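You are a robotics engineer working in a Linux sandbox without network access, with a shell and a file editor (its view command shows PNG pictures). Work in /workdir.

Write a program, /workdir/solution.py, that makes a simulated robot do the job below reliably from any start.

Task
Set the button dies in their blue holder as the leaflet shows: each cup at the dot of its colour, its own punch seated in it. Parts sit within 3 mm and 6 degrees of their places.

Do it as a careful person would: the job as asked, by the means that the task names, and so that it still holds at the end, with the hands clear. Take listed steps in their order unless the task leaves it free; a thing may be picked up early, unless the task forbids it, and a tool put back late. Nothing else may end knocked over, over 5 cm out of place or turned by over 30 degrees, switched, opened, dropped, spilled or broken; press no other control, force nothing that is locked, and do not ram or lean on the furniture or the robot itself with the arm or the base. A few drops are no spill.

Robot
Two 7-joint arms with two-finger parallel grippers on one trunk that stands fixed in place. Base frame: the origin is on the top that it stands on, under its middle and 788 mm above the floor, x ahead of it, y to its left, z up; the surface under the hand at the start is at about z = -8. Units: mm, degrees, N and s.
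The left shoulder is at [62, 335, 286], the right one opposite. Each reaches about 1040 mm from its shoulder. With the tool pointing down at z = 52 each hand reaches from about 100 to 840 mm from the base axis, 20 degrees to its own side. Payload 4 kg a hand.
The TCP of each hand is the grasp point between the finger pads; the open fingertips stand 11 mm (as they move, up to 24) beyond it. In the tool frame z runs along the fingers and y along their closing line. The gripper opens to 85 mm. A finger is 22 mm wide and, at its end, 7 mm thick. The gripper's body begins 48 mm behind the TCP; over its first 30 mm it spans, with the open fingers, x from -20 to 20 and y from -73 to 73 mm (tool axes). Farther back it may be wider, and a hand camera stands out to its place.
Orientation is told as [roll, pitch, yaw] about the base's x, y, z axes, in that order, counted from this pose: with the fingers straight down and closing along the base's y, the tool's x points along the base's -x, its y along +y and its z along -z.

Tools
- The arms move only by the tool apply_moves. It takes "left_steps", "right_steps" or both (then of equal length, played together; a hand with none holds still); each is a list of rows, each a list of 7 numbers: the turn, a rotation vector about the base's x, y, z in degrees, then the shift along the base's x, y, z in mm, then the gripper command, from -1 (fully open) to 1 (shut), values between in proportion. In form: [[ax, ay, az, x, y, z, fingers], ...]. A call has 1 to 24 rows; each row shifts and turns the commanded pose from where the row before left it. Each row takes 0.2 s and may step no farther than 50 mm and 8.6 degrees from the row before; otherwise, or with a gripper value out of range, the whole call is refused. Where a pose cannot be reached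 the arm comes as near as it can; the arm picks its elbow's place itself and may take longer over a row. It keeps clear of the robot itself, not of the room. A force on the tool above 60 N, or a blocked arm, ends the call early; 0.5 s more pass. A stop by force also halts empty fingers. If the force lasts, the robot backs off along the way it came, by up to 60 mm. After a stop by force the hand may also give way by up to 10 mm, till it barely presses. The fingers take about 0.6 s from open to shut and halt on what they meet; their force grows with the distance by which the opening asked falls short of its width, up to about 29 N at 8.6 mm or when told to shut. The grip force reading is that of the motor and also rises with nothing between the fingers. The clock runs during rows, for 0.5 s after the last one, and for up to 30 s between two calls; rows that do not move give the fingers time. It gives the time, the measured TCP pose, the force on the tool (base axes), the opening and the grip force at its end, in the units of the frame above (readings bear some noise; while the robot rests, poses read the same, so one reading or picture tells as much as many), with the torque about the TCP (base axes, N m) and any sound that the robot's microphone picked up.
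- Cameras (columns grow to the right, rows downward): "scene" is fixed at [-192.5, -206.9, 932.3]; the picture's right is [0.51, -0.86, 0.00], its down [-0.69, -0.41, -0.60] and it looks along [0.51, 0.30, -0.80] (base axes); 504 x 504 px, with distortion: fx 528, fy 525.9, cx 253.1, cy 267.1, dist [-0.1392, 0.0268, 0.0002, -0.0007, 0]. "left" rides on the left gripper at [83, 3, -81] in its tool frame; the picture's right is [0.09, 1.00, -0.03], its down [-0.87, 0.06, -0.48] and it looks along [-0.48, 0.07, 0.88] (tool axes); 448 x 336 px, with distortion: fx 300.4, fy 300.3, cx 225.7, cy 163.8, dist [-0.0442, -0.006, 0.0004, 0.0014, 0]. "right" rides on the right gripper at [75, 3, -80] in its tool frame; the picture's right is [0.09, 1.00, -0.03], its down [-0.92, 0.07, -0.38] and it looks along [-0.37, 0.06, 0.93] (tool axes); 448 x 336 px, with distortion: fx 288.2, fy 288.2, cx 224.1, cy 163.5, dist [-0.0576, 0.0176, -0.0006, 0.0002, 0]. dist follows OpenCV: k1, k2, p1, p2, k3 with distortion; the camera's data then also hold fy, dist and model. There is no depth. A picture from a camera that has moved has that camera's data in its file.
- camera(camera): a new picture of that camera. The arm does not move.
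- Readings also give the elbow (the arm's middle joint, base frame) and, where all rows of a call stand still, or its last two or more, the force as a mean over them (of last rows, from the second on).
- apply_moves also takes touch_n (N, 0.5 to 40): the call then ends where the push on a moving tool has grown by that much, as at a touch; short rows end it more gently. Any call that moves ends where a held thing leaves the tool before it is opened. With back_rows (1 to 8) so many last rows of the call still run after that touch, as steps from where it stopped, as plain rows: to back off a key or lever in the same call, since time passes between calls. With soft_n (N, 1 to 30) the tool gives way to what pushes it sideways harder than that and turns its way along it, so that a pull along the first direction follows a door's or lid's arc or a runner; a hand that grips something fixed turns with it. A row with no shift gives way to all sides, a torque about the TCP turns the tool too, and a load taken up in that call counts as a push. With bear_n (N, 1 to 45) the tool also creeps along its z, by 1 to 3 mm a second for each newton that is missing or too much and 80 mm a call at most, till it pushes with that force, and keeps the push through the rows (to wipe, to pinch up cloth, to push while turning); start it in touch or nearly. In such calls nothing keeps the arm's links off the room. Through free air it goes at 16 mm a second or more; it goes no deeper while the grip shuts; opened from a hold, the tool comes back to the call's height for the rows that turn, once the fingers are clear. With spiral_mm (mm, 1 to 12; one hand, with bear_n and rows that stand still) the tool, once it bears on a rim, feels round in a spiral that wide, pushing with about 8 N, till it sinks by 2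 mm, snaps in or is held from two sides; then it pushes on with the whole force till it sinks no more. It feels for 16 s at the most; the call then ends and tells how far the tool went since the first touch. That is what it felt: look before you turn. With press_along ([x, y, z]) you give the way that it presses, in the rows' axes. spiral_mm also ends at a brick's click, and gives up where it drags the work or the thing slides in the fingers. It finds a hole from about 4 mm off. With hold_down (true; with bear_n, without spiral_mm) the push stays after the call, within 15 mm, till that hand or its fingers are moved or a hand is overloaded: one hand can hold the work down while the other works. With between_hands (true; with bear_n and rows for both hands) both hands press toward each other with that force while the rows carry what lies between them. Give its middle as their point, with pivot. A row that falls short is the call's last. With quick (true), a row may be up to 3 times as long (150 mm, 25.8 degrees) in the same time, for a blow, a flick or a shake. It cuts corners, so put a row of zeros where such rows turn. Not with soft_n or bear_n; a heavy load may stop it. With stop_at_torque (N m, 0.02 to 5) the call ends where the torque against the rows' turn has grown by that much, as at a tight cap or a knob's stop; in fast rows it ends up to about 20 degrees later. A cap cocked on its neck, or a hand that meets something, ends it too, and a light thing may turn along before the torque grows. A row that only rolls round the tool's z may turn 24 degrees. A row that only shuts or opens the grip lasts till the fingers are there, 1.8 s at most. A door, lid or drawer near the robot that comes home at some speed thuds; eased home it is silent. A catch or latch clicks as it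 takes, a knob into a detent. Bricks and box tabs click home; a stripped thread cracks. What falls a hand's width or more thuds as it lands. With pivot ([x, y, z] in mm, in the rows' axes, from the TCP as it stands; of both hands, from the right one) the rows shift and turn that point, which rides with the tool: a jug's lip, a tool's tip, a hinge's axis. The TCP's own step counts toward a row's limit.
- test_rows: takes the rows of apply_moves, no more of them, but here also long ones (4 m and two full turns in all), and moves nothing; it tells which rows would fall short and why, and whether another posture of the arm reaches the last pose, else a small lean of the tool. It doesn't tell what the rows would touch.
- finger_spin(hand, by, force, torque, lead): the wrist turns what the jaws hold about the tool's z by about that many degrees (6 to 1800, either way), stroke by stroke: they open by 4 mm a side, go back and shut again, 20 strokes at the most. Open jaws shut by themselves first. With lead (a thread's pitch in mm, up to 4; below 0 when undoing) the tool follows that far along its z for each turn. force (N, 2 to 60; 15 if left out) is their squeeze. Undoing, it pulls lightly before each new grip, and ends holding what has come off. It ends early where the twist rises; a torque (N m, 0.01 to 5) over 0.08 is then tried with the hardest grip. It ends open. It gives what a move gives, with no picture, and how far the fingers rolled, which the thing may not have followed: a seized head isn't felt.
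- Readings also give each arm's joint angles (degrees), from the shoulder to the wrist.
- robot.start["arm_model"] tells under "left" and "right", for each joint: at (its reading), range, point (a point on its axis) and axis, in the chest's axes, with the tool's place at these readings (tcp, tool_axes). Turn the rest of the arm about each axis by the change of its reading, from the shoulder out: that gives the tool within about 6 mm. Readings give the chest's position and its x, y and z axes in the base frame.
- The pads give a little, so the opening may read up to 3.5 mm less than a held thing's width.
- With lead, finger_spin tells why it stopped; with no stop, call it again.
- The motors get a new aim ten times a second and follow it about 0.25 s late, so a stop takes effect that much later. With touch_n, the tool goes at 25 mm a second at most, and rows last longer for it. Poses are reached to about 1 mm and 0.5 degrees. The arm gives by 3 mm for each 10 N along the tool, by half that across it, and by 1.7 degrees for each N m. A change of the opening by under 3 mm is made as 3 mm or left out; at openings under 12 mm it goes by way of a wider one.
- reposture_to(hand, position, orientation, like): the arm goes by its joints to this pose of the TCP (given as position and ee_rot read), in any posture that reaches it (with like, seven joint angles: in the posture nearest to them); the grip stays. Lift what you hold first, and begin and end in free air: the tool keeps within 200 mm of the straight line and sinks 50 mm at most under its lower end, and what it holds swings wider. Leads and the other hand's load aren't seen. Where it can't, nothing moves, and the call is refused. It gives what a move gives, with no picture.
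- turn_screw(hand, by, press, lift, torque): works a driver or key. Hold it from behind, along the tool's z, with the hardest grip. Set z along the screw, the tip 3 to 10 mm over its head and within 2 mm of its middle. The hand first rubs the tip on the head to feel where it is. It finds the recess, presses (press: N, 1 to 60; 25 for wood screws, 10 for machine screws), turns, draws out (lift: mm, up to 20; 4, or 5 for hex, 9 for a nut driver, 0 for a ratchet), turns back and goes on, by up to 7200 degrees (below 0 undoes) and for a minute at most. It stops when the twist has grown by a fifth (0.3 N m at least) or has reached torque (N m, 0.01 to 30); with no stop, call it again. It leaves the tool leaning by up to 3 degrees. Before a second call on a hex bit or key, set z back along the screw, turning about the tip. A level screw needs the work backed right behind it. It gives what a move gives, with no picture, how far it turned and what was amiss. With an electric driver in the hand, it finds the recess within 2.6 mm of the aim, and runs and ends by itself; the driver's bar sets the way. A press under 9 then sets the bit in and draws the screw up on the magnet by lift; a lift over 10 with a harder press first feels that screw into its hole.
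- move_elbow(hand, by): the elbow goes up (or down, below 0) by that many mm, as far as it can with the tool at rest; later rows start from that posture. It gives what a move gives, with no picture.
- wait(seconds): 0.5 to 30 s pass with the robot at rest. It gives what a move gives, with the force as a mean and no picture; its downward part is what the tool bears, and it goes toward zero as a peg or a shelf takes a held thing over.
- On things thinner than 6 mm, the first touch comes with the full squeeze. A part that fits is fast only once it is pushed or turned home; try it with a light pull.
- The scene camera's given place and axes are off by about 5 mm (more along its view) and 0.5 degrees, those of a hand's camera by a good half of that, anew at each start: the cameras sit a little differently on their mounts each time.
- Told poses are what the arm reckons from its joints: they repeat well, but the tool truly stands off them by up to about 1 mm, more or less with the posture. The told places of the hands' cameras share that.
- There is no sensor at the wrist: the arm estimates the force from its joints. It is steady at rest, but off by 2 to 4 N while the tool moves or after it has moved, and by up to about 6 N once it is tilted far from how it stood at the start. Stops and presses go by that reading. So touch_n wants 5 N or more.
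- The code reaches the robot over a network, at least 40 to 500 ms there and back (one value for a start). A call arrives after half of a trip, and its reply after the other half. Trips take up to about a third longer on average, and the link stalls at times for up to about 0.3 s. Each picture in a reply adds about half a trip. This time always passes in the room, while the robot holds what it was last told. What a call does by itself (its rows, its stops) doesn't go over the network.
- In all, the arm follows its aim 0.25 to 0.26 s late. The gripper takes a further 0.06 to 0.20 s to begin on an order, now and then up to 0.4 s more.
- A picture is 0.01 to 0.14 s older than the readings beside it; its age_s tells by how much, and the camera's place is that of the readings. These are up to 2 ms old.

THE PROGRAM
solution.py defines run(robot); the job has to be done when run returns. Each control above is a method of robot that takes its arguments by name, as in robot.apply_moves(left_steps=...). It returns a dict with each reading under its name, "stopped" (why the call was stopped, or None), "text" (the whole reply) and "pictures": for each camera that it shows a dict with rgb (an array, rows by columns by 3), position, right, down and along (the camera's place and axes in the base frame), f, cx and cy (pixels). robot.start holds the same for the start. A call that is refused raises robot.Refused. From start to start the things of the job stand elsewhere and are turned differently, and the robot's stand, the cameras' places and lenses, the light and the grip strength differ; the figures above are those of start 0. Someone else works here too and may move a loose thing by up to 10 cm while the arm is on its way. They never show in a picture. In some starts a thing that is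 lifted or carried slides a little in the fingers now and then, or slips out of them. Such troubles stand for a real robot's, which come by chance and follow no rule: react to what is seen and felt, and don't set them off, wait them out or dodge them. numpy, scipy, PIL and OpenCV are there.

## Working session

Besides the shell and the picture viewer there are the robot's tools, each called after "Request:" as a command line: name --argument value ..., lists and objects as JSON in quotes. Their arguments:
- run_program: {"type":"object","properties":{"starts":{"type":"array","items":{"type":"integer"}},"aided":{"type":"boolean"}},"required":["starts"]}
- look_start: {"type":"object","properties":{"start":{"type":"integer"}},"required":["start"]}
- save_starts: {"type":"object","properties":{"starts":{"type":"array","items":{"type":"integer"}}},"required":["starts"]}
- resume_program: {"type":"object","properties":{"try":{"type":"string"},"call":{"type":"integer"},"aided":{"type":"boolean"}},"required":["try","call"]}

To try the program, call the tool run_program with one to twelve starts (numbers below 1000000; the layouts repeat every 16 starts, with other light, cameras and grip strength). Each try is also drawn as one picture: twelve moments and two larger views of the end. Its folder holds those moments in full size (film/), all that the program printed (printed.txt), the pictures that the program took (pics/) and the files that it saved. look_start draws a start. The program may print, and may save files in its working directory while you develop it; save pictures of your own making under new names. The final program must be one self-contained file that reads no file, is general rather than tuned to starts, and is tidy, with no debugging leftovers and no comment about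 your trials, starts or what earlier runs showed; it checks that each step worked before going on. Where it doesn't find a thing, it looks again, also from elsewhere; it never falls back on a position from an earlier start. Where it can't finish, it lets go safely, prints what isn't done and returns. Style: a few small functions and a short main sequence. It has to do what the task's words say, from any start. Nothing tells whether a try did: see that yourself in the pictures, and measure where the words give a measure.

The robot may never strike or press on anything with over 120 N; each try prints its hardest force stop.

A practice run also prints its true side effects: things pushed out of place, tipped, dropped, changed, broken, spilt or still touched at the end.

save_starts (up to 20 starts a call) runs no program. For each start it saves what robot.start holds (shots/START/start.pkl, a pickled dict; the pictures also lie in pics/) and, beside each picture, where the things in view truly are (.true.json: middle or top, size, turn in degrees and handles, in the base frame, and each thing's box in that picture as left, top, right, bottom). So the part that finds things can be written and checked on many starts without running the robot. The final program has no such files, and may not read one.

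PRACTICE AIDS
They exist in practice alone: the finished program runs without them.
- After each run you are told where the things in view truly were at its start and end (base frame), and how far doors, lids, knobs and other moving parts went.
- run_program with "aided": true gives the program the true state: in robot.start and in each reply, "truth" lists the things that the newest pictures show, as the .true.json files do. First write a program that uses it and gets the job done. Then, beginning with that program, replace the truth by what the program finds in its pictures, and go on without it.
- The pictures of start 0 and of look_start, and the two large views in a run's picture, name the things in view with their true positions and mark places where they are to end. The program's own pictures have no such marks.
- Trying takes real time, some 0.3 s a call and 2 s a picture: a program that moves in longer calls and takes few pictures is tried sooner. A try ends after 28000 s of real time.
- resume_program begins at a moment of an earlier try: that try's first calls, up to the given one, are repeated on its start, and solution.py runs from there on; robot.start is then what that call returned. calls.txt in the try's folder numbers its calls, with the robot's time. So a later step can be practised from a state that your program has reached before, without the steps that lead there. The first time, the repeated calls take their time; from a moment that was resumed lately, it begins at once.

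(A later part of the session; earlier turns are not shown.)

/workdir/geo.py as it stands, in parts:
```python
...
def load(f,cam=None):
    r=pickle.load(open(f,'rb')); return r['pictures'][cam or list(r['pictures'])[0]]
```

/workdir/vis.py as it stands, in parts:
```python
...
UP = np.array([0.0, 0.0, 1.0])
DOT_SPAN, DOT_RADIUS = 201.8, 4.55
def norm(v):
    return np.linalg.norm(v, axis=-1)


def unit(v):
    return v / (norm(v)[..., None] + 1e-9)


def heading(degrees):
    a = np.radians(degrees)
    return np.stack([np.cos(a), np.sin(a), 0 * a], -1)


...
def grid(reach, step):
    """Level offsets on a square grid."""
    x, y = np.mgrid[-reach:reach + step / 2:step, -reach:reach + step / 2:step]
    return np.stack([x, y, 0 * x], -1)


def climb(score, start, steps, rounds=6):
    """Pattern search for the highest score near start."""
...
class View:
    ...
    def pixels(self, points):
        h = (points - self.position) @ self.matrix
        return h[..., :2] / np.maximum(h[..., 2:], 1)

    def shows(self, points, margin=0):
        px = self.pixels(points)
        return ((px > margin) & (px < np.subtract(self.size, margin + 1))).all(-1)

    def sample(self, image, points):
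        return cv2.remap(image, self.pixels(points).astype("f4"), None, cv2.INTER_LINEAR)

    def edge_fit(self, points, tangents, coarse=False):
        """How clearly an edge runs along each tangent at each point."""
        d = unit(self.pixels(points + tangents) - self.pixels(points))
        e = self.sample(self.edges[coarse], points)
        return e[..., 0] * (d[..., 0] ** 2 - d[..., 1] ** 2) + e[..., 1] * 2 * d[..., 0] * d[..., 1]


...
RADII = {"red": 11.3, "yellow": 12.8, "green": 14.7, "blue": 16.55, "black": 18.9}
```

```bash
cd /workdir && cat vis.py && cat t3.py && cat t4.py && cat up.py && ls runs
```

```text
from functools import cache
from itertools import permutations, product

import cv2
import numpy as np
from scipy.optimize import least_squares, linear_sum_assignment
from scipy.spatial.transform import Rotation as Rot

UP = np.array([0.0, 0.0, 1.0])
DOT_SPAN, DOT_RADIUS = 201.8, 4.55


def norm(v):
    return np.linalg.norm(v, axis=-1)


def unit(v):
    return v / (norm(v)[..., None] + 1e-9)


def heading(degrees):
    a = np.radians(degrees)
    return np.stack([np.cos(a), np.sin(a), 0 * a], -1)


def bearing(v):
    return np.degrees(np.arctan2(v[1], v[0]))


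def grid(reach, step):
    """Level offsets on a square grid."""
    x, y = np.mgrid[-reach:reach + step / 2:step, -reach:reach + step / 2:step]
    return np.stack([x, y, 0 * x], -1)


def climb(score, start, steps, rounds=6):
    """Pattern search for the highest score near start."""
    best = np.array(start, float)
    moves = np.array(list(product(*[(0, -s, s) if s else (0,) for s in steps])))
    while rounds:
        values = score(best + moves)
        best += moves[values.argmax()]
        if values.max() < values[0] + 1e-3:
            moves, rounds = moves / 2, rounds - 1
    return best, values.max()


class View:
    """One picture, freed of distortion, with its camera and its edge maps."""

    def __init__(self, pic, mount_error):
        self.lens = np.array([[pic["f"], 0, pic["cx"]], [0, pic.get("fy", pic["f"]), pic["cy"]], [0, 0, 1]])
        self.size = pic["rgb"].shape[1::-1]
        maps = cv2.initUndistortRectifyMap(self.lens, np.array(pic.get("dist", np.zeros(5))), None, self.lens, self.size, cv2.CV_32F)
        self.rgb = cv2.remap(pic["rgb"], *maps, cv2.INTER_CUBIC, borderMode=cv2.BORDER_REPLICATE).astype("f4")
        self.told = np.array(pic["position"]), Rot.from_matrix(np.c_[pic["right"], pic["down"], pic["along"]])
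        self.correct(mount_error)
        soft = cv2.GaussianBlur(np.sqrt(self.rgb + 8), (0, 0), 0.7)
        gx, gy = cv2.Scharr(soft, -1, 1, 0) / 32, cv2.Scharr(soft, -1, 0, 1) / 32
        field = np.dstack([(gy * gy - gx * gx).sum(2), (-2 * gx * gy).sum(2)])
        strength = np.sqrt(norm(field)) + 1e-6
        field /= (strength * (cv2.dilate(strength, np.ones((5, 5))) + 0.15))[..., None]
        self.edges = [cv2.GaussianBlur(field, (0, 0), s) - 0.5 * cv2.GaussianBlur(field, (0, 0), s + 2.5) for s in (0.5, 1.5)]

    def correct(self, mount_error):
        position, axes = self.told
        self.position = position + axes.apply(mount_error[:3])
        self.matrix = (axes * Rot.from_rotvec(mount_error[3:], degrees=True)).as_matrix() @ self.lens.T
        return self

    def pixels(self, points):
        h = (points - self.position) @ self.matrix
        return h[..., :2] / np.maximum(h[..., 2:], 1)

    def shows(self, points, margin=0):
        px = self.pixels(points)
        return ((px > margin) & (px < np.subtract(self.size, margin + 1))).all(-1)

    def sample(self, image, points):
        return cv2.remap(image, self.pixels(points).astype("f4"), None, cv2.INTER_LINEAR)

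    def edge_fit(self, points, tangents, coarse=False):
        """How clearly an edge runs along each tangent at each point."""
        d = unit(self.pixels(points + tangents) - self.pixels(points))
        e = self.sample(self.edges[coarse], points)
        return e[..., 0] * (d[..., 0] ** 2 - d[..., 1] ** 2) + e[..., 1] * 2 * d[..., 0] * d[..., 1]


def fit_dot(view, centre, radius=DOT_RADIUS, reach=3):
    """The dot's middle in the plane of the guess, and how clearly it shows."""
    ring = heading(np.arange(0, 360, 10))

    def score(centres):
        return view.edge_fit(centres[:, None] + radius * ring, np.cross(UP, ring)).mean(1)

    tries = centre + grid(reach, 0.5).reshape(-1, 3)
    return climb(score, tries[score(tries).argmax()], (0.3, 0.3, 0), 4)


def find_labels(view, centre, reach):
    """Dots on white labels in the level plane through centre: their places, the labels' ways, and scores."""
    points = centre + grid(reach, 1.0)
    plan = np.sqrt(view.sample(view.rgb, points).min(2))
    ways, scores = heading(np.arange(0, 360, 10)), []
    for way in ways:
        u, v = grid(26, 1.0) @ way, grid(26, 1.0) @ np.cross(UP, way)
        label = (abs(u + 7.7) < 14.5) & (abs(v) < 6.5) & (np.hypot(u, v) > DOT_RADIUS)
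        digits = (abs(u + 14) < 5.5) & (abs(v) < 3.5)
        mask = (abs(u + 7.7) < 19) & (abs(v) < 10)
        template = cv2.GaussianBlur((label - 0.35 * digits).astype("f4"), (0, 0), 1)
        scores.append(cv2.matchTemplate(plan, template, cv2.TM_CCOEFF_NORMED, mask=mask.astype("f4")))
    spread = cv2.blur(plan ** 2, (15, 15)) - cv2.blur(plan, (15, 15)) ** 2
    scores = np.pad(np.nan_to_num(scores, posinf=0), ((0, 0), (26, 26), (26, 26))) * (spread > 0.5)
    best = scores.max(0)
    peaks = (best == cv2.dilate(best, np.ones((31, 31)))) & (best > 0.6) & view.shows(points, 8)
    return points[peaks], ways[scores.argmax(0)[peaks]], best[peaks]


def find_dots(view, centre):
    """The holder's row of five dots, or None."""
    dots, ways, scores = find_labels(view, centre, 280)
    rows = []
    for a, b in permutations(range(len(dots)), 2):
        span = dots[b] - dots[a]
        if abs(norm(span) / DOT_SPAN - 1) < 0.15:
            gaps = norm(np.linspace(dots[a], dots[b], 5)[:, None] - dots)
            row = gaps.argmin(1)
            if gaps.min(1).max() < 10 and (ways[row] @ unit(span)).min() > 0.9:
                rows.append(row)
    if not rows:
        return None
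    return np.array([fit_dot(view, d)[0] for d in dots[max(rows, key=lambda row: scores[row].sum())]])


def calibrate(views, dots):
    """Fit the camera's mounting error and the dots' places to several views of the dots."""
    sights = []
    for view in views:
        labels = find_labels(view, dots[2], 150)[0]
        for i, dot in enumerate(dots):
            for label in labels[norm(labels - dot) < 20]:
                place, score = fit_dot(view, label)
                if score > 0.35:
                    sights.append((view, i, view.pixels(place)))

    def misfit(x):
        for view in views:
            view.correct(x[:6])
        errors = [view.pixels(np.r_[x[7 + 2 * i:9 + 2 * i], x[6]]) - px for view, i, px in sights]
        return np.r_[np.ravel(errors) / 0.5, x[:3] / 3, x[3:6] / 0.3]

    fit = least_squares(misfit, np.r_[np.zeros(6), dots[0, 2], dots[:, :2].ravel()], loss="soft_l1")
    return fit.x[:6], np.c_[fit.x[7:].reshape(5, 2), np.full(5, fit.x[6])], len(sights), np.abs(fit.fun[:-6]).max() * .5


class Shape:
    """A die's outline. Its place is the middle of its body's upper face, its axis points up from there."""

    def __init__(self, kind, colour, scale):
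        self.kind, self.colour = kind, colour
        r = RADII[colour]
        if kind == "cup":
            solids, band = [(r, -19, 0), (5.2, -34, -19)], (-17.3, -8.3)
            rings = [(r, 0, 2), (r - 3.3, 0, 1), (r, -19, 0.5), (5.2, -34, 1)]
        else:
            solids, band = [(r, -13.5, 0), (5.6, 0, 15), (r - 4.3, -22, -13.5)], (-11.3, -2.3)
            rings = [(r, 0, 2), (5.6, 15, 2), (r, -13.5, 0.5), (r - 4.3, -22, 1)]
        self.solids, self.band, self.radius = scale * np.array(solids), scale * np.array(band), scale * r
        self.rings = rings
RADII = {"red": 11.3, "yellow": 12.8, "green": 14.7, "blue": 16.55, "black": 18.9}
from vis import *
import pickle,glob,time
np.set_printoptions(suppress=True,precision=2,linewidth=170)
CAL={}
for f in sorted(glob.glob('runs/00[67]*/log.pkl')):
    L=pickle.load(open(f,'rb'))
    for side in ('right','left'):
        t0=time.time()
        E=[e for e in L if e['side']==side and e['name'] in('find','cal')]
        V=[View(e['pic'],np.zeros(6)) for e in E]
        d=find_dots(V[0],np.array([270,40,40.]))
        if d is None: print(f,side,'NOT FOUND');continue
        fix,d,n,err=calibrate(V,d);h=E[0]['truth']['die holder'];s=norm(d[4]-d[0])/DOT_SPAN
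        ey=unit(d[4]-d[0]);ex=np.cross(ey,UP);CAL[f,side]=fix,d
        o=''
        if side=='right':
            o=np.median([(fit_dot(v,q+s*(28.8*ex-7.7*ey),5.7*s)[0]-fit_dot(v,q)[0])@np.c_[ex,ey]/s for v in V[1:] for q in d],0)
        print(f[5:17],side[0],fix,n,'%.2f'%err,'s %.3f L %.1f'%(s,h['size'][0]/s),'z %.1f'%(d[0,2]-h['centre'][2]-11.3*s),(d.mean(0)-h['centre'])@np.c_[ex,ey]/s,o,'%.1fs'%(time.time()-t0))
pickle.dump(CAL,open('cal.pkl','wb'))
from vis import *
import pickle,glob,re,collections
np.set_printoptions(suppress=True,precision=2,linewidth=170)
CAL=pickle.load(open('cal.pkl','rb'));C=collections.defaultdict(list);G=collections.defaultdict(list)
ring=heading(np.arange(0,360,10.));tan=np.cross(UP,ring)
for f in sorted(glob.glob('runs/00[67]*/log.pkl')):
    L=pickle.load(open(f,'rb'))
    for side,kind in (('right','cup'),('left','punch')):
        fix,d=CAL[f,side];s=norm(d[4]-d[0])/DOT_SPAN;ey=unit(d[4]-d[0]);ex=np.cross(ey,UP)
        V=[View(e['pic'],fix) for e in L if e['side']==side and e['name']=='cal']
        white=np.median([np.percentile(v.sample(v.rgb,d[1:4,None]+6.5*s*ring).reshape(-1,3),70,axis=0) for v in V],0);white/=white.mean()
        C['white'].append(white)
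        for i,c in enumerate(['black','blue','green','yellow','red']): C['dot',c].append(np.median([v.sample(v.rgb,d[None,i:i+1])[0,0] for v in V],0)/white)
        for e in L:
            if e['side']!=side or not e['name'].startswith('pre'):continue
            n=e['name'][4:];c=n.split()[0];t=e['truth'][n+' die']
            if t['tilt']>5:continue
            v=View(e['pic'],fix);p=np.array(t['centre'])+UP*s*(17 if kind=='cup' else 3.5)
            def sc(X,R=ring,T=tan): return v.edge_fit(X[:,None,:3]+X[:,None,3:]*R,T).mean(1)
            q,_=fit_dot(v,p,RADII[c]*s,2);x,val=climb(sc,[*q,RADII[c]*s],(.3,.3,0,.2));G['r',kind,c].append(x[3]/s);G['err',kind].append(norm(x[:3]-p));p=x[:3];r=x[3]
            near=ring@unit((v.position-p)*[1,1,0])>.5
            zs=np.arange(-22,0,.5);G['zprof',kind].append(sc(np.c_[p+zs[:,None]*UP*s,0*zs+r],ring[near],tan[near]))
            if kind=='cup':
                rs=np.arange(1.5,6,.25);G['rprof'].append(rs[sc(np.c_[p+0*rs[:,None],r-rs*s]).argmax()])
            else:
                X=np.array([[*(p+UP*z*s),a*s] for z in np.arange(12,19,.25) for a in np.arange(3.5,7,.2)]);b=X[sc(X).argmax()];G['tipz'].append((b[2]-p[2])/s);G['tipr'].append(b[3]/s)
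                C['tip',c].append(v.sample(v.rgb,b[None,None,:3])[0,0]/white)
            C[kind,c].append(np.median(v.sample(v.rgb,(p+r*ring[near]-UP*s*(13 if kind=='cup' else 6.8))[None])[0],0)/white)
for k,v in G.items():
    if k[0]=='zprof': print(k,' '.join('%.1f:%.2f'%(z,a) for z,a in zip(zs,np.mean(v,0))))
    else: print(k,np.percentile(v,[10,50,90]))
print(np.array(C.pop('white')).T)
for k,v in sorted(C.items(),key=lambda kv:kv[0][::-1]):
    h=cv2.cvtColor(np.array(v,'f4')[None],cv2.COLOR_RGB2HSV)[0];h[:,0]=(h[:,0]+40)%360-40
    print(k,'H',np.percentile(h[:,0],[0,50,100]).round(),'S',np.percentile(h[:,1],[0,50,100]),'V',np.percentile(h[:,2],[0,50,100]).round())
import sys,cv2,numpy as np
# up.py out scale cols files...
out=sys.argv[1]; s=float(sys.argv[2]); cols=int(sys.argv[3])
ims=[cv2.resize(cv2.imread(f),None,fx=s,fy=s,interpolation=cv2.INTER_CUBIC) for f in sys.argv[4:]]
h=max(i.shape[0] for i in ims); w=max(i.shape[1] for i in ims)
rows=(len(ims)+cols-1)//cols
M=np.zeros((rows*h,cols*w,3),np.uint8)
for k,i in enumerate(ims): M[k//cols*h:k//cols*h+i.shape[0],k%cols*w:k%cols*w+i.shape[1]]=i
cv2.imwrite(out,M)
003_start0
004_start0
005_start0
006_start2
006_start8
007_start18
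007_start19
007_start20
007_start21
007_start25
007_start26
007_start27
007_start28
```

```bash
cd /workdir && cat > dump.py <<'E'
import sys,pickle,cv2,numpy as np,re
# dump.py logfile regex out scale cols
L=pickle.load(open(sys.argv[1],'rb'));s=float(sys.argv[4]);cols=int(sys.argv[5])
ims=[]
for i,e in enumerate(L):
    if re.search(sys.argv[2],e['name']):
        im=cv2.resize(e['pic']['rgb'][...,::-1].copy(),None,fx=s,fy=s,interpolation=cv2.INTER_CUBIC)
        cv2.putText(im,'%d %s'%(i,e['name']),(5,15),0,.5,(0,0,255),1);ims.append(im)
h=max(i.shape[0] for i in ims); w=max(i.shape[1] for i in ims)
M=np.zeros(((len(ims)+cols-1)//cols*h,cols*w,3),np.uint8)
for k,i in enumerate(ims): M[k//cols*h:k//cols*h+i.shape[0],k%cols*w:k%cols*w+i.shape[1]]=i
cv2.imwrite(sys.argv[3],M)
E
python3 dump.py runs/007_start18/log.pkl 'survey|lying|lost|end' v/a.png 1 4; python3 dump.py runs/007_start19/log.pkl '(pre|hover|done) (black|red)' v/b.png 1 3
```

```text
(no output)
```

View /workdir/v/a.png

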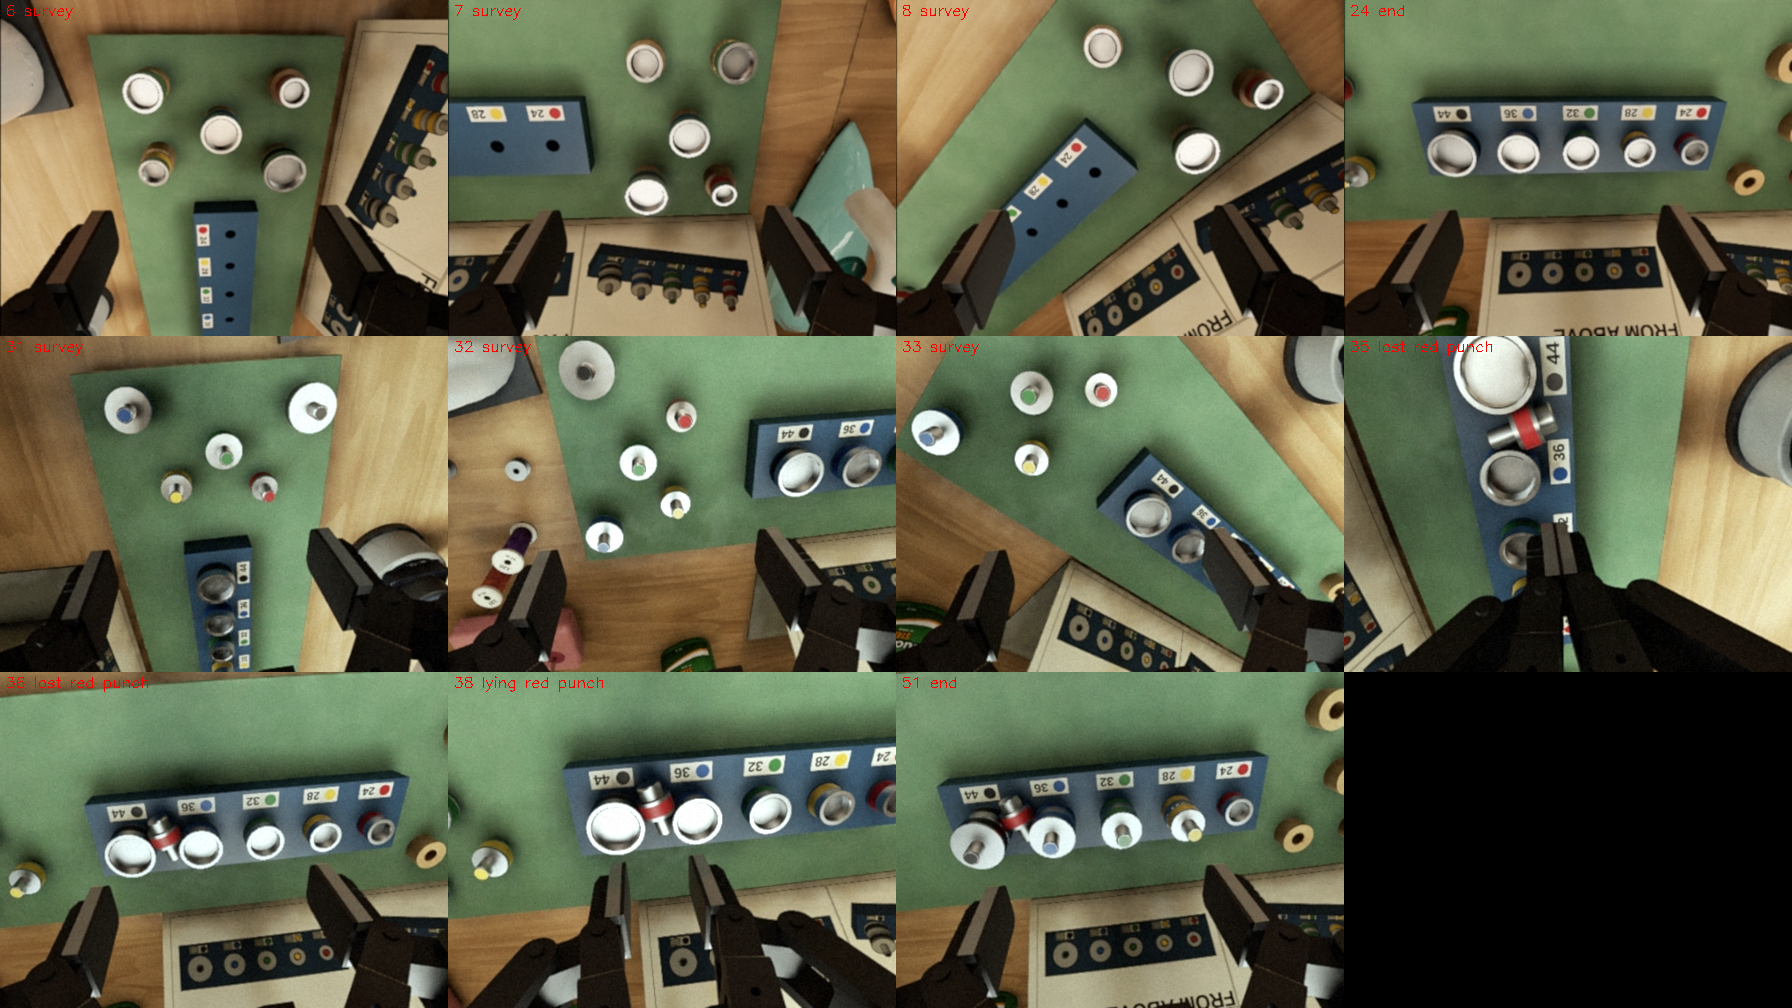

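View /workdir/v/b.png

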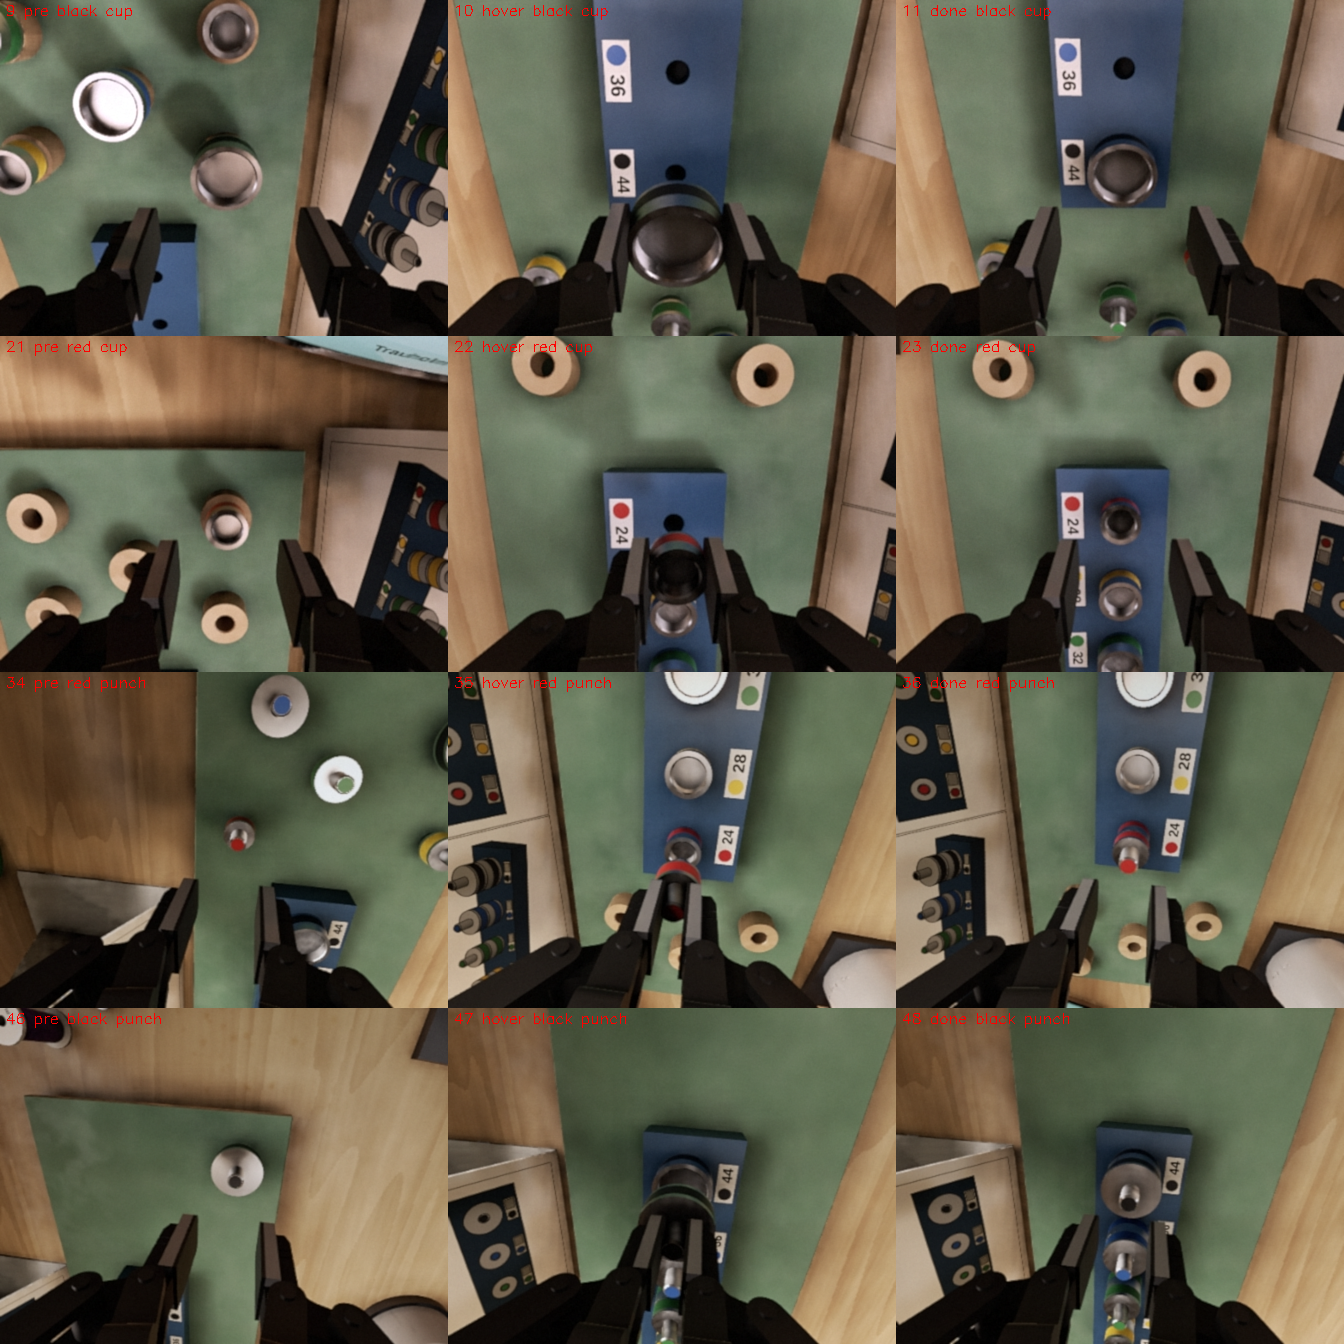

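View /workdir/start0/pics/000_scene.png

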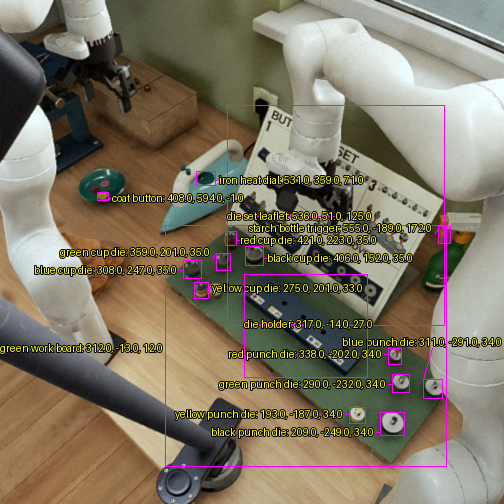

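```bash
cd /workdir && python3 - <<'E'
s=open('vis.py').read()
s=s[:s.index('class Shape')]
s=s.replace('''        soft = cv2.GaussianBlur''','''        self.tints = tints(self.rgb)
        soft = cv2.GaussianBlur''')
s=s.replace('''class View:''','''RADII = {"red": 11.4, "yellow": 12.8, "green": 14.8, "blue": 16.65, "black": 19.0}
HUES = {"red": (4, 20), "yellow": (47, 14), "green": (112, 38), "blue": (208, 35)}


def tints(rgb):
    """For each colour, how much each pixel looks like it."""
    hue, saturation, value = cv2.split(cv2.cvtColor(rgb, cv2.COLOR_RGB2HSV))
    vivid = np.clip((saturation * value / (value + 8) - 0.18) / 0.15, 0, 1)
    maps = {name: vivid * np.exp(-(((hue - mid + 180) % 360 - 180) / width) ** 4) for name, (mid, width) in HUES.items()}
    return maps | {"black": np.clip((130 - value) / 50, 0, 1) * np.clip((32 - saturation * value) / 16, 0, 1)}


def distance(points, solids):
    """From points to the nearest of some cylinders (radius, bottom, top) on the z axis; negative inside."""
    radius, bottom, top = np.transpose(solids)
    out = norm(points[..., None, :2]) - radius
    over = np.maximum(bottom - points[..., 2:], points[..., 2:] - top)
    return (np.hypot(out.clip(0), over.clip(0)) + np.maximum(out, over).clip(None, 0)).min(-1)


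class View:''')
s+='''class Die:
    """A cup or a punch. Its place is the middle of its body's upper face; its axis points up when it stands."""

    def __init__(self, kind, colour, scale):
        self.kind, self.colour, self.name = kind, colour, f"{colour} {kind}"
        r = RADII[colour]
        if kind == "cup":
            solids = [(r, -19, 0), (5.2, -34, -19)]
            rings = [(r, 0, 24), (r - 3.2, 0, 16), (r, -8, 10), (r, -19, 16), (5.2, -34, 8)]
            paint = [(r, -10.5, 12), (r, -14.5, 12)]
        else:
            solids = [(5.6, 0, 15.5), (r, -13.5, 0), (r - 4.3, -21.7, -13.5)]
            rings = [(r, 0, 24), (5.6, 15.5, 8), (4.3, 15.5, 8), (r, -13.5, 16), (r - 4.3, -21.7, 12)]
            paint = [(r, -5, 12), (r, -9, 12), (2, 15.5, 4)]
        self.solids = scale * np.array(solids)
        ring_points, self.paint = (scale * np.vstack([a * heading(np.arange(n) * 360 / n) + z * UP for a, z, n in circles]) for circles in (rings, paint))
        sides = [a * heading(way) + z * UP for a, low, high in self.solids for way in (-85, 85) for z in np.arange(low + 2, high, 4)]
        self.outline = np.vstack([ring_points, sides])
        self.tangents = np.vstack([unit(np.cross(UP, ring_points)), [UP] * len(sides)])
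        sights = heading(np.arange(181))[:, None, [1, 2, 0]]
        normals = np.where(self.paint[:, 2:] > 0, UP, unit(self.paint * [1, 1, 0]))
        self.outline_weights = self.weights(self.outline, sights, norm(np.cross(self.tangents, sights)))
        self.paint_weights = self.weights(self.paint, sights, (normals * sights).sum(-1).clip(0) ** 2)

    def weights(self, points, sights, sizes):
        """Each point's share of what is seen along each line of sight."""
        rays = points + np.arange(1, 40)[:, None, None, None] * sights
        seen = sizes * (distance(rays, self.solids).min(0) > -0.2)
        return seen / (seen.sum(1, keepdims=True) + 1e-6)

    def parts(self, view, places, axes, coarse=False):
        sight = unit(view.position - places)
        axes = np.broadcast_to(axes, sight.shape)
        across = unit(np.cross(axes, sight))
        frames = np.stack([np.cross(across, axes), across, axes], 1)
        angle = np.degrees(np.arccos((axes * sight).sum(1))).astype(int)
        edges = view.edge_fit(places[:, None] + self.outline @ frames, self.tangents @ frames, coarse)
        paint = view.sample(view.tints[self.colour], places[:, None] + self.paint @ frames)
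        return (edges * self.outline_weights[angle]).sum(1), (paint * self.paint_weights[angle]).sum(1)

    def match(self, views, places, axes, coarse=False):
        """How well the die, put at each place along each axis, fits the views."""
        e, p = np.mean([self.parts(view, places, axes, coarse) for view in views], 0)
        return e * (0.4 + 0.6 * p)

    def fit(self, views, place, axis, coarse=False, rounds=4):
        """The best fitting pose near the given one: score, place and axis."""
        tips = np.linalg.svd(axis[None])[2][1:]

        def pose(x):
            axes = unit(axis + x[..., 3:] @ tips)
            return x[..., :3] + 6 * (axes - axis), axes

        x, score = climb(lambda x: self.match(views, *pose(x), coarse), [*place, 0, 0], (1, 1, 1, 0.08, 0.08), rounds)
        return score, *pose(x)
'''
open('vis.py','w').write(s)
E
cat > t5.py <<'E'
from vis import *
import pickle,glob,time
np.set_printoptions(suppress=True,precision=2,linewidth=170)
CAL=pickle.load(open('cal.pkl','rb'))
def peaks(die,V,places,axes,n=6):
    sc=np.array([np.concatenate([die.match(V,c,a,True) for c in np.array_split(places,len(places)//2000+1)]) for a in axes]);out=[]
    for _ in range(n):
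        a,p=np.unravel_index(sc.argmax(),sc.shape);out.append((sc[a,p],places[p],axes[a]))
        sc[np.ix_(axes@axes[a]>.7,norm(places-places[p])<10)]=-1
    return out
R=[]
for f in sorted(glob.glob('runs/00[67]*/log.pkl')):
    L=pickle.load(open(f,'rb'))
    for side,kind,sg in (('right','cup',1),('left','punch',-1)):
        fix,d=CAL[f,side];s=norm(d[4]-d[0])/DOT_SPAN;ey=unit(d[4]-d[0]);ex=np.cross(ey,UP);H=d.mean(0)+s*(24.5*ex-11.4*ey)
        E=[e for e in L if e['side']==side and e['name']=='survey'];V=[View(e['pic'],fix) for e in E]
        o='';t0=time.time()
        for c in RADII:
            die=Die(kind,c,s);t=E[0]['truth'][die.name+' die'];p=np.array(t['centre'])+UP*s*(17 if kind=='cup' else 3.3)
            P=(H+sg*220*ey+UP*s*(13 if kind=='cup' else -.8)+grid(130,2.5)).reshape(-1,3)
            C=peaks(die,V,P,UP[None],4);F=[die.fit(V,*k[1:]) for k in C]
            good=[k for k in F if norm(k[1]-p)<5];bad=[k[0] for k in F if norm(k[1]-p)>=5]
            g=max(good,key=lambda k:k[0]) if good else (0,p,UP)
            o+=' | %d %.2f/%.2f'%([norm(k[1]-p)<5 for k in F].index(True) if good else -1,g[0],max(bad));R.append([sg,*(g[1]-p),np.degrees(np.arccos(g[2][2]))])
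        print(f[5:17],side[0],o,'%.1fs'%(time.time()-t0))
R=np.array(R)
for sg in (1,-1): print(np.percentile(R[R[:,0]==sg,1:],[0,10,50,90,100],axis=0).T)
E
python3 t5.py
```

```text
006_start2/l r  | 0 0.45/0.14 | 0 0.24/0.14 | 0 0.18/0.13 | 0 0.32/0.10 | 0 0.41/0.23 3.3s
006_start2/l l  | 0 0.45/0.11 | 0 0.43/0.13 | 0 0.44/0.15 | 0 0.34/0.14 | 0 0.22/0.13 3.3s
006_start8/l r  | 0 0.42/0.12 | 0 0.30/0.12 | 0 0.23/0.16 | 0 0.32/0.11 | 0 0.41/0.24 3.2s
006_start8/l l  | 0 0.38/0.13 | 0 0.47/0.15 | 0 0.47/0.13 | 0 0.41/0.11 | 0 0.25/0.22 3.1s
007_start18/ r  | 0 0.38/0.11 | 0 0.30/0.17 | 2 0.17/0.18 | 0 0.19/0.10 | 0 0.38/0.23 3.2s
007_start18/ l  | 0 0.43/0.11 | 0 0.38/0.13 | 0 0.44/0.14 | 0 0.39/0.11 | 1 0.23/0.21 3.2s
007_start19/ r  | 0 0.41/0.14 | 0 0.24/0.14 | 3 0.14/0.13 | 0 0.21/0.11 | 0 0.40/0.23 3.2s
007_start19/ l  | 0 0.35/0.12 | 0 0.50/0.16 | 0 0.45/0.12 | 0 0.43/0.13 | 0 0.21/0.25 3.3s
007_start20/ r  | 0 0.42/0.14 | 0 0.30/0.17 | 0 0.29/0.16 | 1 0.15/0.12 | 0 0.43/0.20 3.2s
007_start20/ l  | 0 0.47/0.12 | 0 0.41/0.14 | 0 0.28/0.15 | 0 0.46/0.12 | 0 0.22/0.23 3.2s
007_start21/ r  | 0 0.35/0.11 | 0 0.31/0.18 | 0 0.28/0.19 | 0 0.17/0.11 | 0 0.38/0.21 3.4s
007_start21/ l  | 0 0.33/0.11 | 0 0.43/0.14 | 0 0.31/0.15 | 0 0.43/0.10 | 0 0.18/0.20 3.3s
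007_start25/ r  | 0 0.35/0.12 | 0 0.28/0.17 | 1 0.16/0.18 | 0 0.19/0.11 | 0 0.38/0.22 3.3s
007_start25/ l  | 0 0.42/0.11 | 0 0.38/0.13 | 0 0.44/0.12 | 0 0.18/0.11 | 1 0.21/0.16 3.3s
007_start26/ r  | 0 0.40/0.12 | 0 0.31/0.15 | 0 0.36/0.19 | 1 0.13/0.12 | 0 0.40/0.23 3.5s
007_start26/ l  | 0 0.44/0.11 | 0 0.44/0.12 | 0 0.47/0.15 | 0 0.46/0.11 | 1 0.21/0.24 3.2s
007_start27/ r  | 0 0.43/0.11 | 0 0.37/0.17 | 0 0.29/0.16 | 0 0.23/0.11 | 0 0.41/0.21 3.4s
007_start27/ l  | 0 0.41/0.11 | 0 0.45/0.14 | 0 0.34/0.14 | 0 0.47/0.12 | 1 0.17/0.22 3.0s
007_start28/ r  | 0 0.22/0.12 | 0 0.33/0.17 | 0 0.16/0.17 | 0 0.17/0.12 | 0 0.37/0.27 3.4s
007_start28/ l  | 0 0.40/0.10 | 0 0.41/0.12 | 0 0.29/0.10 | 0 0.33/0.11 | 0 0.35/0.14 3.2s
[[-1.15 -0.64 -0.17  0.38  0.76]
 [-1.66 -0.97 -0.25  0.39  0.83]
 [-1.26 -1.06 -0.1   1.26  3.42]
 [ 0.    1.27  3.53  7.21 10.14]]
[[-1.27 -0.67 -0.14  0.3   1.19]
 [-0.59 -0.32  0.21  0.95  1.59]
 [-1.29 -0.72  0.13  1.03  1.64]
 [ 0.    0.57  1.76  3.28  4.36]]
```

```bash
cd /workdir && cat > t6.py <<'E'
from vis import *
import pickle,glob,time,sys
np.set_printoptions(suppress=True,precision=2,linewidth=170)
CAL=pickle.load(open('cal.pkl','rb'))
rows=[]
for f in sorted(glob.glob('runs/007*/log.pkl'))[::2]:
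    L=pickle.load(open(f,'rb'))
    for side,kind,sg in (('right','cup',1),('left','punch',-1)):
        fix,d=CAL[f,side];s=norm(d[4]-d[0])/DOT_SPAN
        E=[e for e in L if e['side']==side and e['name']=='survey'];V=[View(e['pic'],fix) for e in E];row=[]
        for c in ['yellow','green','blue','black']:
            die=Die(kind,c,s);t=E[0]['truth'][die.name+' die'];p=np.array(t['centre'])+UP*s*(17 if kind=='cup' else 3.3)
            for v in V:
                e,q=die.parts(v,p[None],UP)
                im=cv2.resize(cv2.getRectSubPix(v.rgb.clip(0,255).astype('u1'),(70,70),tuple(v.pixels(p-5*UP))),(150,150),interpolation=cv2.INTER_CUBIC)[...,::-1].copy()
                cv2.putText(im,'%.2f %.2f'%(e[0],q[0]),(2,12),0,.45,(0,0,255),1);row.append(im)
        rows.append(np.hstack(row))
cv2.imwrite('v/a.png',np.vstack(rows))
E
python3 t6.py
```

```text
(no output)
```

View /workdir/v/a.png

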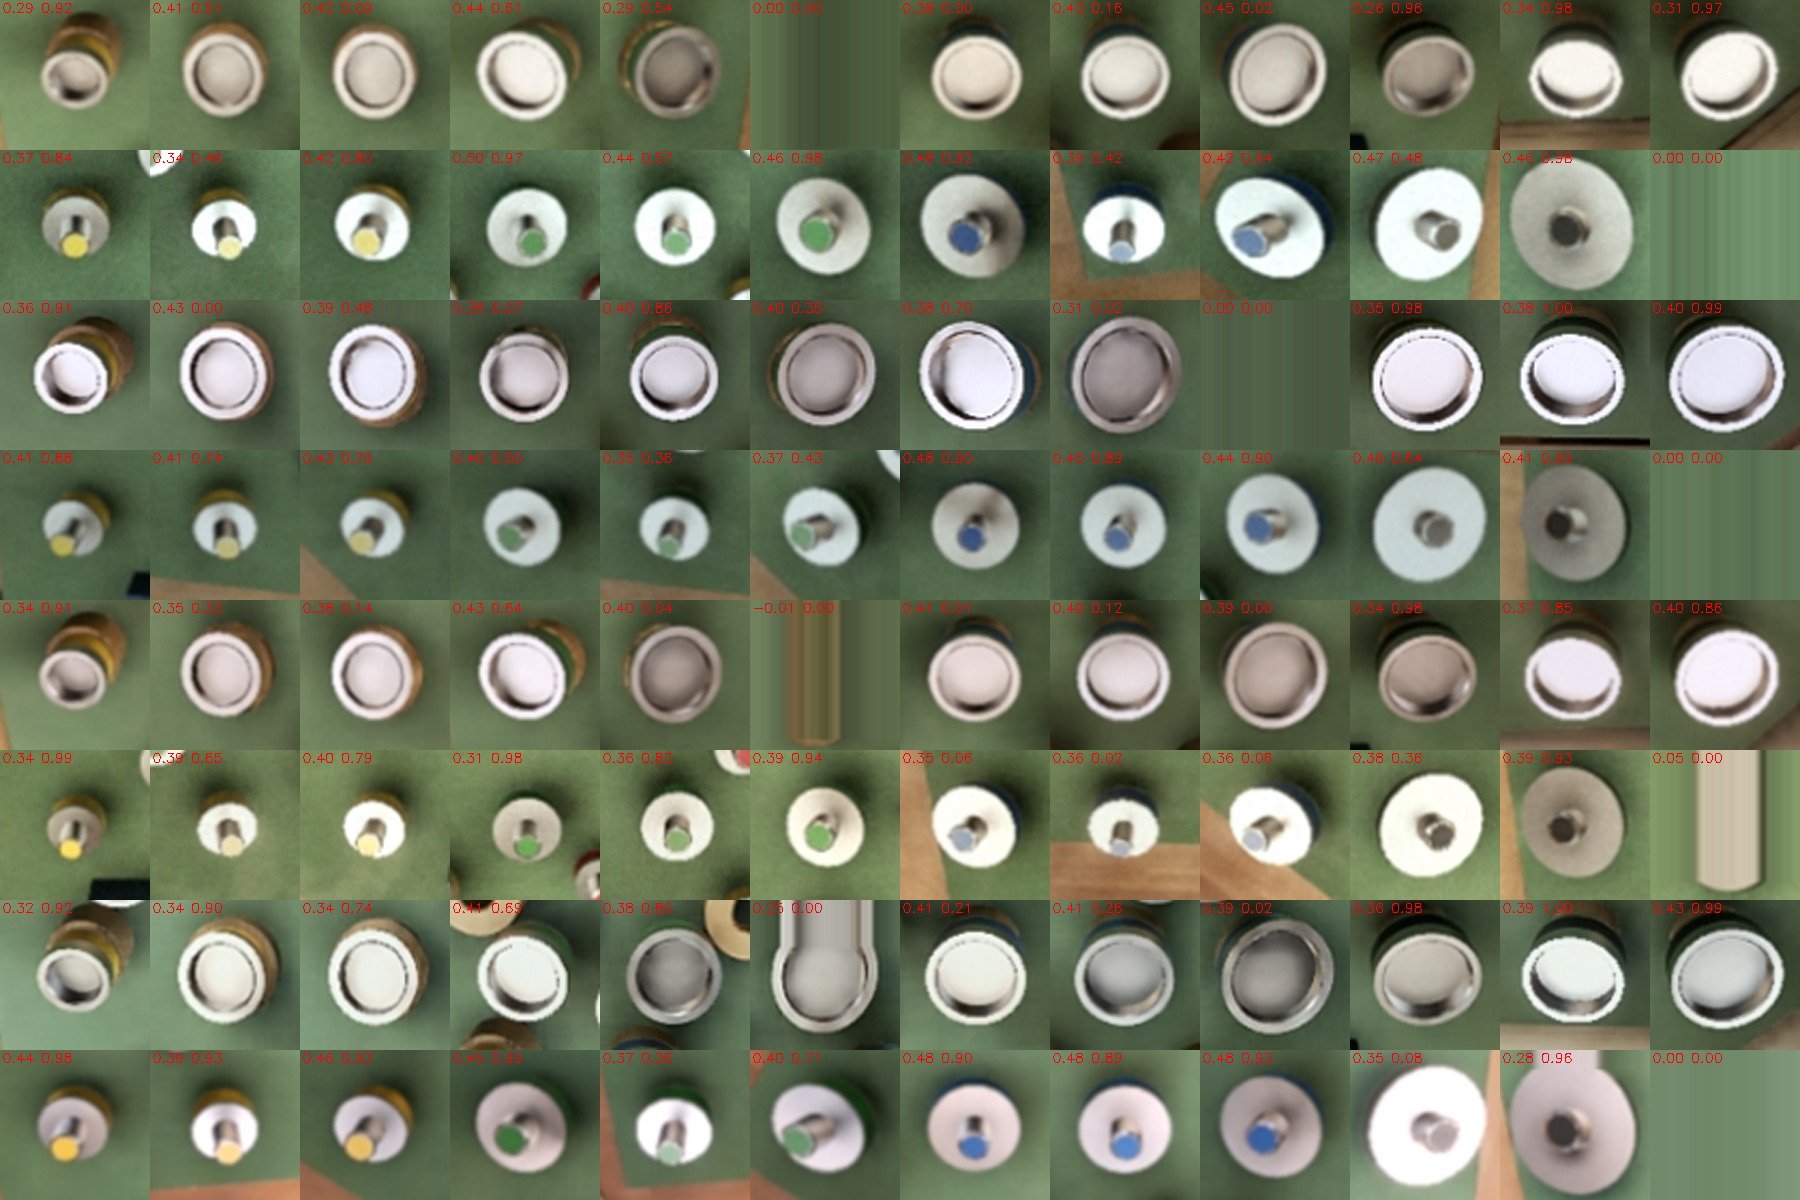

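```bash
cd /workdir && python3 - <<'E'
s=open('vis.py').read()
a=s.index('        self.outline_weights =');b=s.index('    def fit(self, views')
s=s[:a]+'''        self.outline_weights = self.exposed(self.outline, sights) * norm(np.cross(self.tangents, sights))
        self.outline_weights /= self.outline_weights.sum(1, keepdims=True)
        self.paint_weights = self.exposed(self.paint, sights) * (normals * sights).sum(-1).clip(0) ** 3

    def exposed(self, points, sights):
        """Which of its own points the die does not hide, along each line of sight."""
        return distance(points + np.arange(1, 40)[:, None, None, None] * sights, self.solids).min(0) > -0.2

    def evidence(self, view, places, axes, coarse):
        """Edge fit and colour fit in one view, each with the most that could show there."""
        sight = unit(view.position - places)
        axes = np.broadcast_to(axes, sight.shape)
        across = unit(np.cross(axes, sight))
        frames = np.stack([np.cross(across, axes), across, axes], 1)
        angle = np.degrees(np.arccos((axes * sight).sum(1))).astype(int)
        edges = view.edge_fit(places[:, None] + self.outline @ frames, self.tangents @ frames, coarse)
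        paint = view.sample(view.tints[self.colour], places[:, None] + self.paint @ frames)
        terms = edges * self.outline_weights[angle], self.outline_weights[angle], paint * self.paint_weights[angle], self.paint_weights[angle]
        return [term.sum(1) * view.shows(places, 12) for term in terms]

    def parts(self, views, places, axes, coarse=False):
        edges, seen, paint, painted = np.sum([self.evidence(view, places, axes, coarse) for view in views], 0)
        return edges / seen.clip(min(len(views), 2)), (paint + 0.25) / (painted + 0.5)

    def match(self, views, places, axes, coarse=False):
        """How well the die, put at each place along each axis, fits the views."""
        e, p = self.parts(views, places, axes, coarse)
        return e * (0.6 + 0.4 * p)

'''+s[b:]
open('vis.py','w').write(s)
E
cat > t7.py <<'E'
from vis import *
import pickle,glob,time
np.set_printoptions(suppress=True,precision=2,linewidth=170)
CAL=pickle.load(open('cal.pkl','rb'))
for f in sorted(glob.glob('runs/00[67]*/log.pkl')):
    L=pickle.load(open(f,'rb'))
    for side,kind,sg in (('right','cup',1),('left','punch',-1)):
        fix,d=CAL[f,side];s=norm(d[4]-d[0])/DOT_SPAN
        E=[e for e in L if e['side']==side and e['name']=='survey'];V=[View(e['pic'],fix) for e in E]
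        D=[Die(k,c,s) for k in('cup','punch') for c in RADII];o=''
        for die in D:
            if die.kind!=kind: continue
            t=E[0]['truth'][die.name+' die'];p=np.array(t['centre'])+UP*s*(17 if kind=='cup' else 3.3)
            g=die.fit(V,p,UP);e,q=die.parts(V,g[1][None],g[2])
            r=max((k.fit(V,*g[1:])[0],k.name) for k in D if k is not die)
            o+=' | %.2f(%.1f) %.2f %s'%(g[0],q[0],r[0],r[1][:3]+r[1].split()[1][0])
        print(f[14:17],side[0],o)
E
python3 t7.py
```

```text
2/l r  | 0.43(0.9) 0.23 yelc | 0.36(0.7) 0.23 grec | 0.35(0.6) 0.22 yelc | 0.37(0.6) 0.22 blac | 0.39(0.9) 0.27 blap
2/l l  | 0.46(1.0) 0.33 redc | 0.43(0.9) 0.29 yelc | 0.45(0.9) 0.30 grec | 0.37(0.6) 0.27 bluc | 0.42(0.8) 0.25 blac
8/l r  | 0.41(0.9) 0.22 yelc | 0.35(0.7) 0.23 grec | 0.32(0.7) 0.22 grep | 0.37(0.7) 0.26 blac | 0.39(0.9) 0.27 blap
8/l l  | 0.38(1.0) 0.22 redc | 0.47(1.0) 0.32 yelc | 0.47(1.0) 0.30 grec | 0.43(0.8) 0.25 bluc | 0.41(0.7) 0.29 blac
18/ r  | 0.39(0.8) 0.25 yelc | 0.37(0.8) 0.24 grec | 0.33(0.6) 0.25 yelc | 0.30(0.3) 0.23 grec | 0.36(0.9) 0.26 blap
18/ l  | 0.44(1.0) 0.29 redc | 0.40(0.7) 0.26 yelc | 0.45(0.9) 0.31 grec | 0.41(0.7) 0.25 bluc | 0.43(0.7) 0.30 blac
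19/ r  | 0.40(0.8) 0.23 redp | 0.35(0.6) 0.25 grec | 0.31(0.5) 0.23 yelc | 0.32(0.4) 0.24 grec | 0.38(0.9) 0.21 blap
19/ l  | 0.36(0.9) 0.24 redc | 0.50(1.0) 0.33 yelc | 0.45(1.0) 0.29 grec | 0.45(0.9) 0.28 blac | 0.38(0.6) 0.29 blac
20/ r  | 0.40(0.8) 0.24 yelc | 0.38(0.7) 0.23 yelp | 0.36(0.5) 0.24 grep | 0.35(0.5) 0.24 grec | 0.40(0.9) 0.25 bluc
20/ l  | 0.48(1.0) 0.31 redc | 0.43(0.8) 0.27 yelc | 0.32(0.4) 0.29 grec | 0.47(1.0) 0.27 bluc | 0.43(0.8) 0.29 blac
21/ r  | 0.36(0.8) 0.26 yelc | 0.37(0.8) 0.25 grec | 0.33(0.6) 0.22 grep | 0.32(0.4) 0.26 blup | 0.37(0.8) 0.22 bluc
21/ l  | 0.35(0.7) 0.22 redc | 0.44(0.8) 0.31 yelc | 0.34(0.5) 0.28 grec | 0.45(0.9) 0.26 bluc | 0.35(0.5) 0.27 blac
25/ r  | 0.37(0.8) 0.24 yelc | 0.39(0.7) 0.24 grec | 0.36(0.5) 0.24 grep | 0.33(0.3) 0.25 grec | 0.37(0.8) 0.23 blap
25/ l  | 0.43(1.0) 0.30 redc | 0.39(0.8) 0.25 yelc | 0.44(0.9) 0.33 grec | 0.27(0.1) 0.23 bluc | 0.39(0.7) 0.26 blac
26/ r  | 0.39(0.8) 0.24 yelc | 0.39(0.8) 0.25 grec | 0.37(0.7) 0.22 yelc | 0.32(0.4) 0.24 blac | 0.38(0.9) 0.29 blap
26/ l  | 0.44(1.0) 0.29 redc | 0.44(1.0) 0.22 yelc | 0.47(1.0) 0.31 grec | 0.47(0.9) 0.25 blac | 0.40(0.7) 0.27 blac
27/ r  | 0.43(0.8) 0.23 yelc | 0.38(0.8) 0.21 grec | 0.34(0.7) 0.22 yelc | 0.32(0.4) 0.21 grec | 0.39(0.9) 0.27 blap
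27/ l  | 0.42(0.9) 0.33 redc | 0.45(0.9) 0.27 yelc | 0.36(0.6) 0.28 grec | 0.48(0.9) 0.26 bluc | 0.33(0.5) 0.23 blac
28/ r  | 0.34(0.5) 0.26 yelc | 0.35(0.7) 0.26 grec | 0.33(0.5) 0.22 grep | 0.32(0.4) 0.29 blac | 0.35(0.8) 0.23 bluc
28/ l  | 0.40(1.0) 0.22 redc | 0.41(1.0) 0.29 yelc | 0.33(0.4) 0.27 grec | 0.37(0.5) 0.24 bluc | 0.43(0.7) 0.29 blac
```

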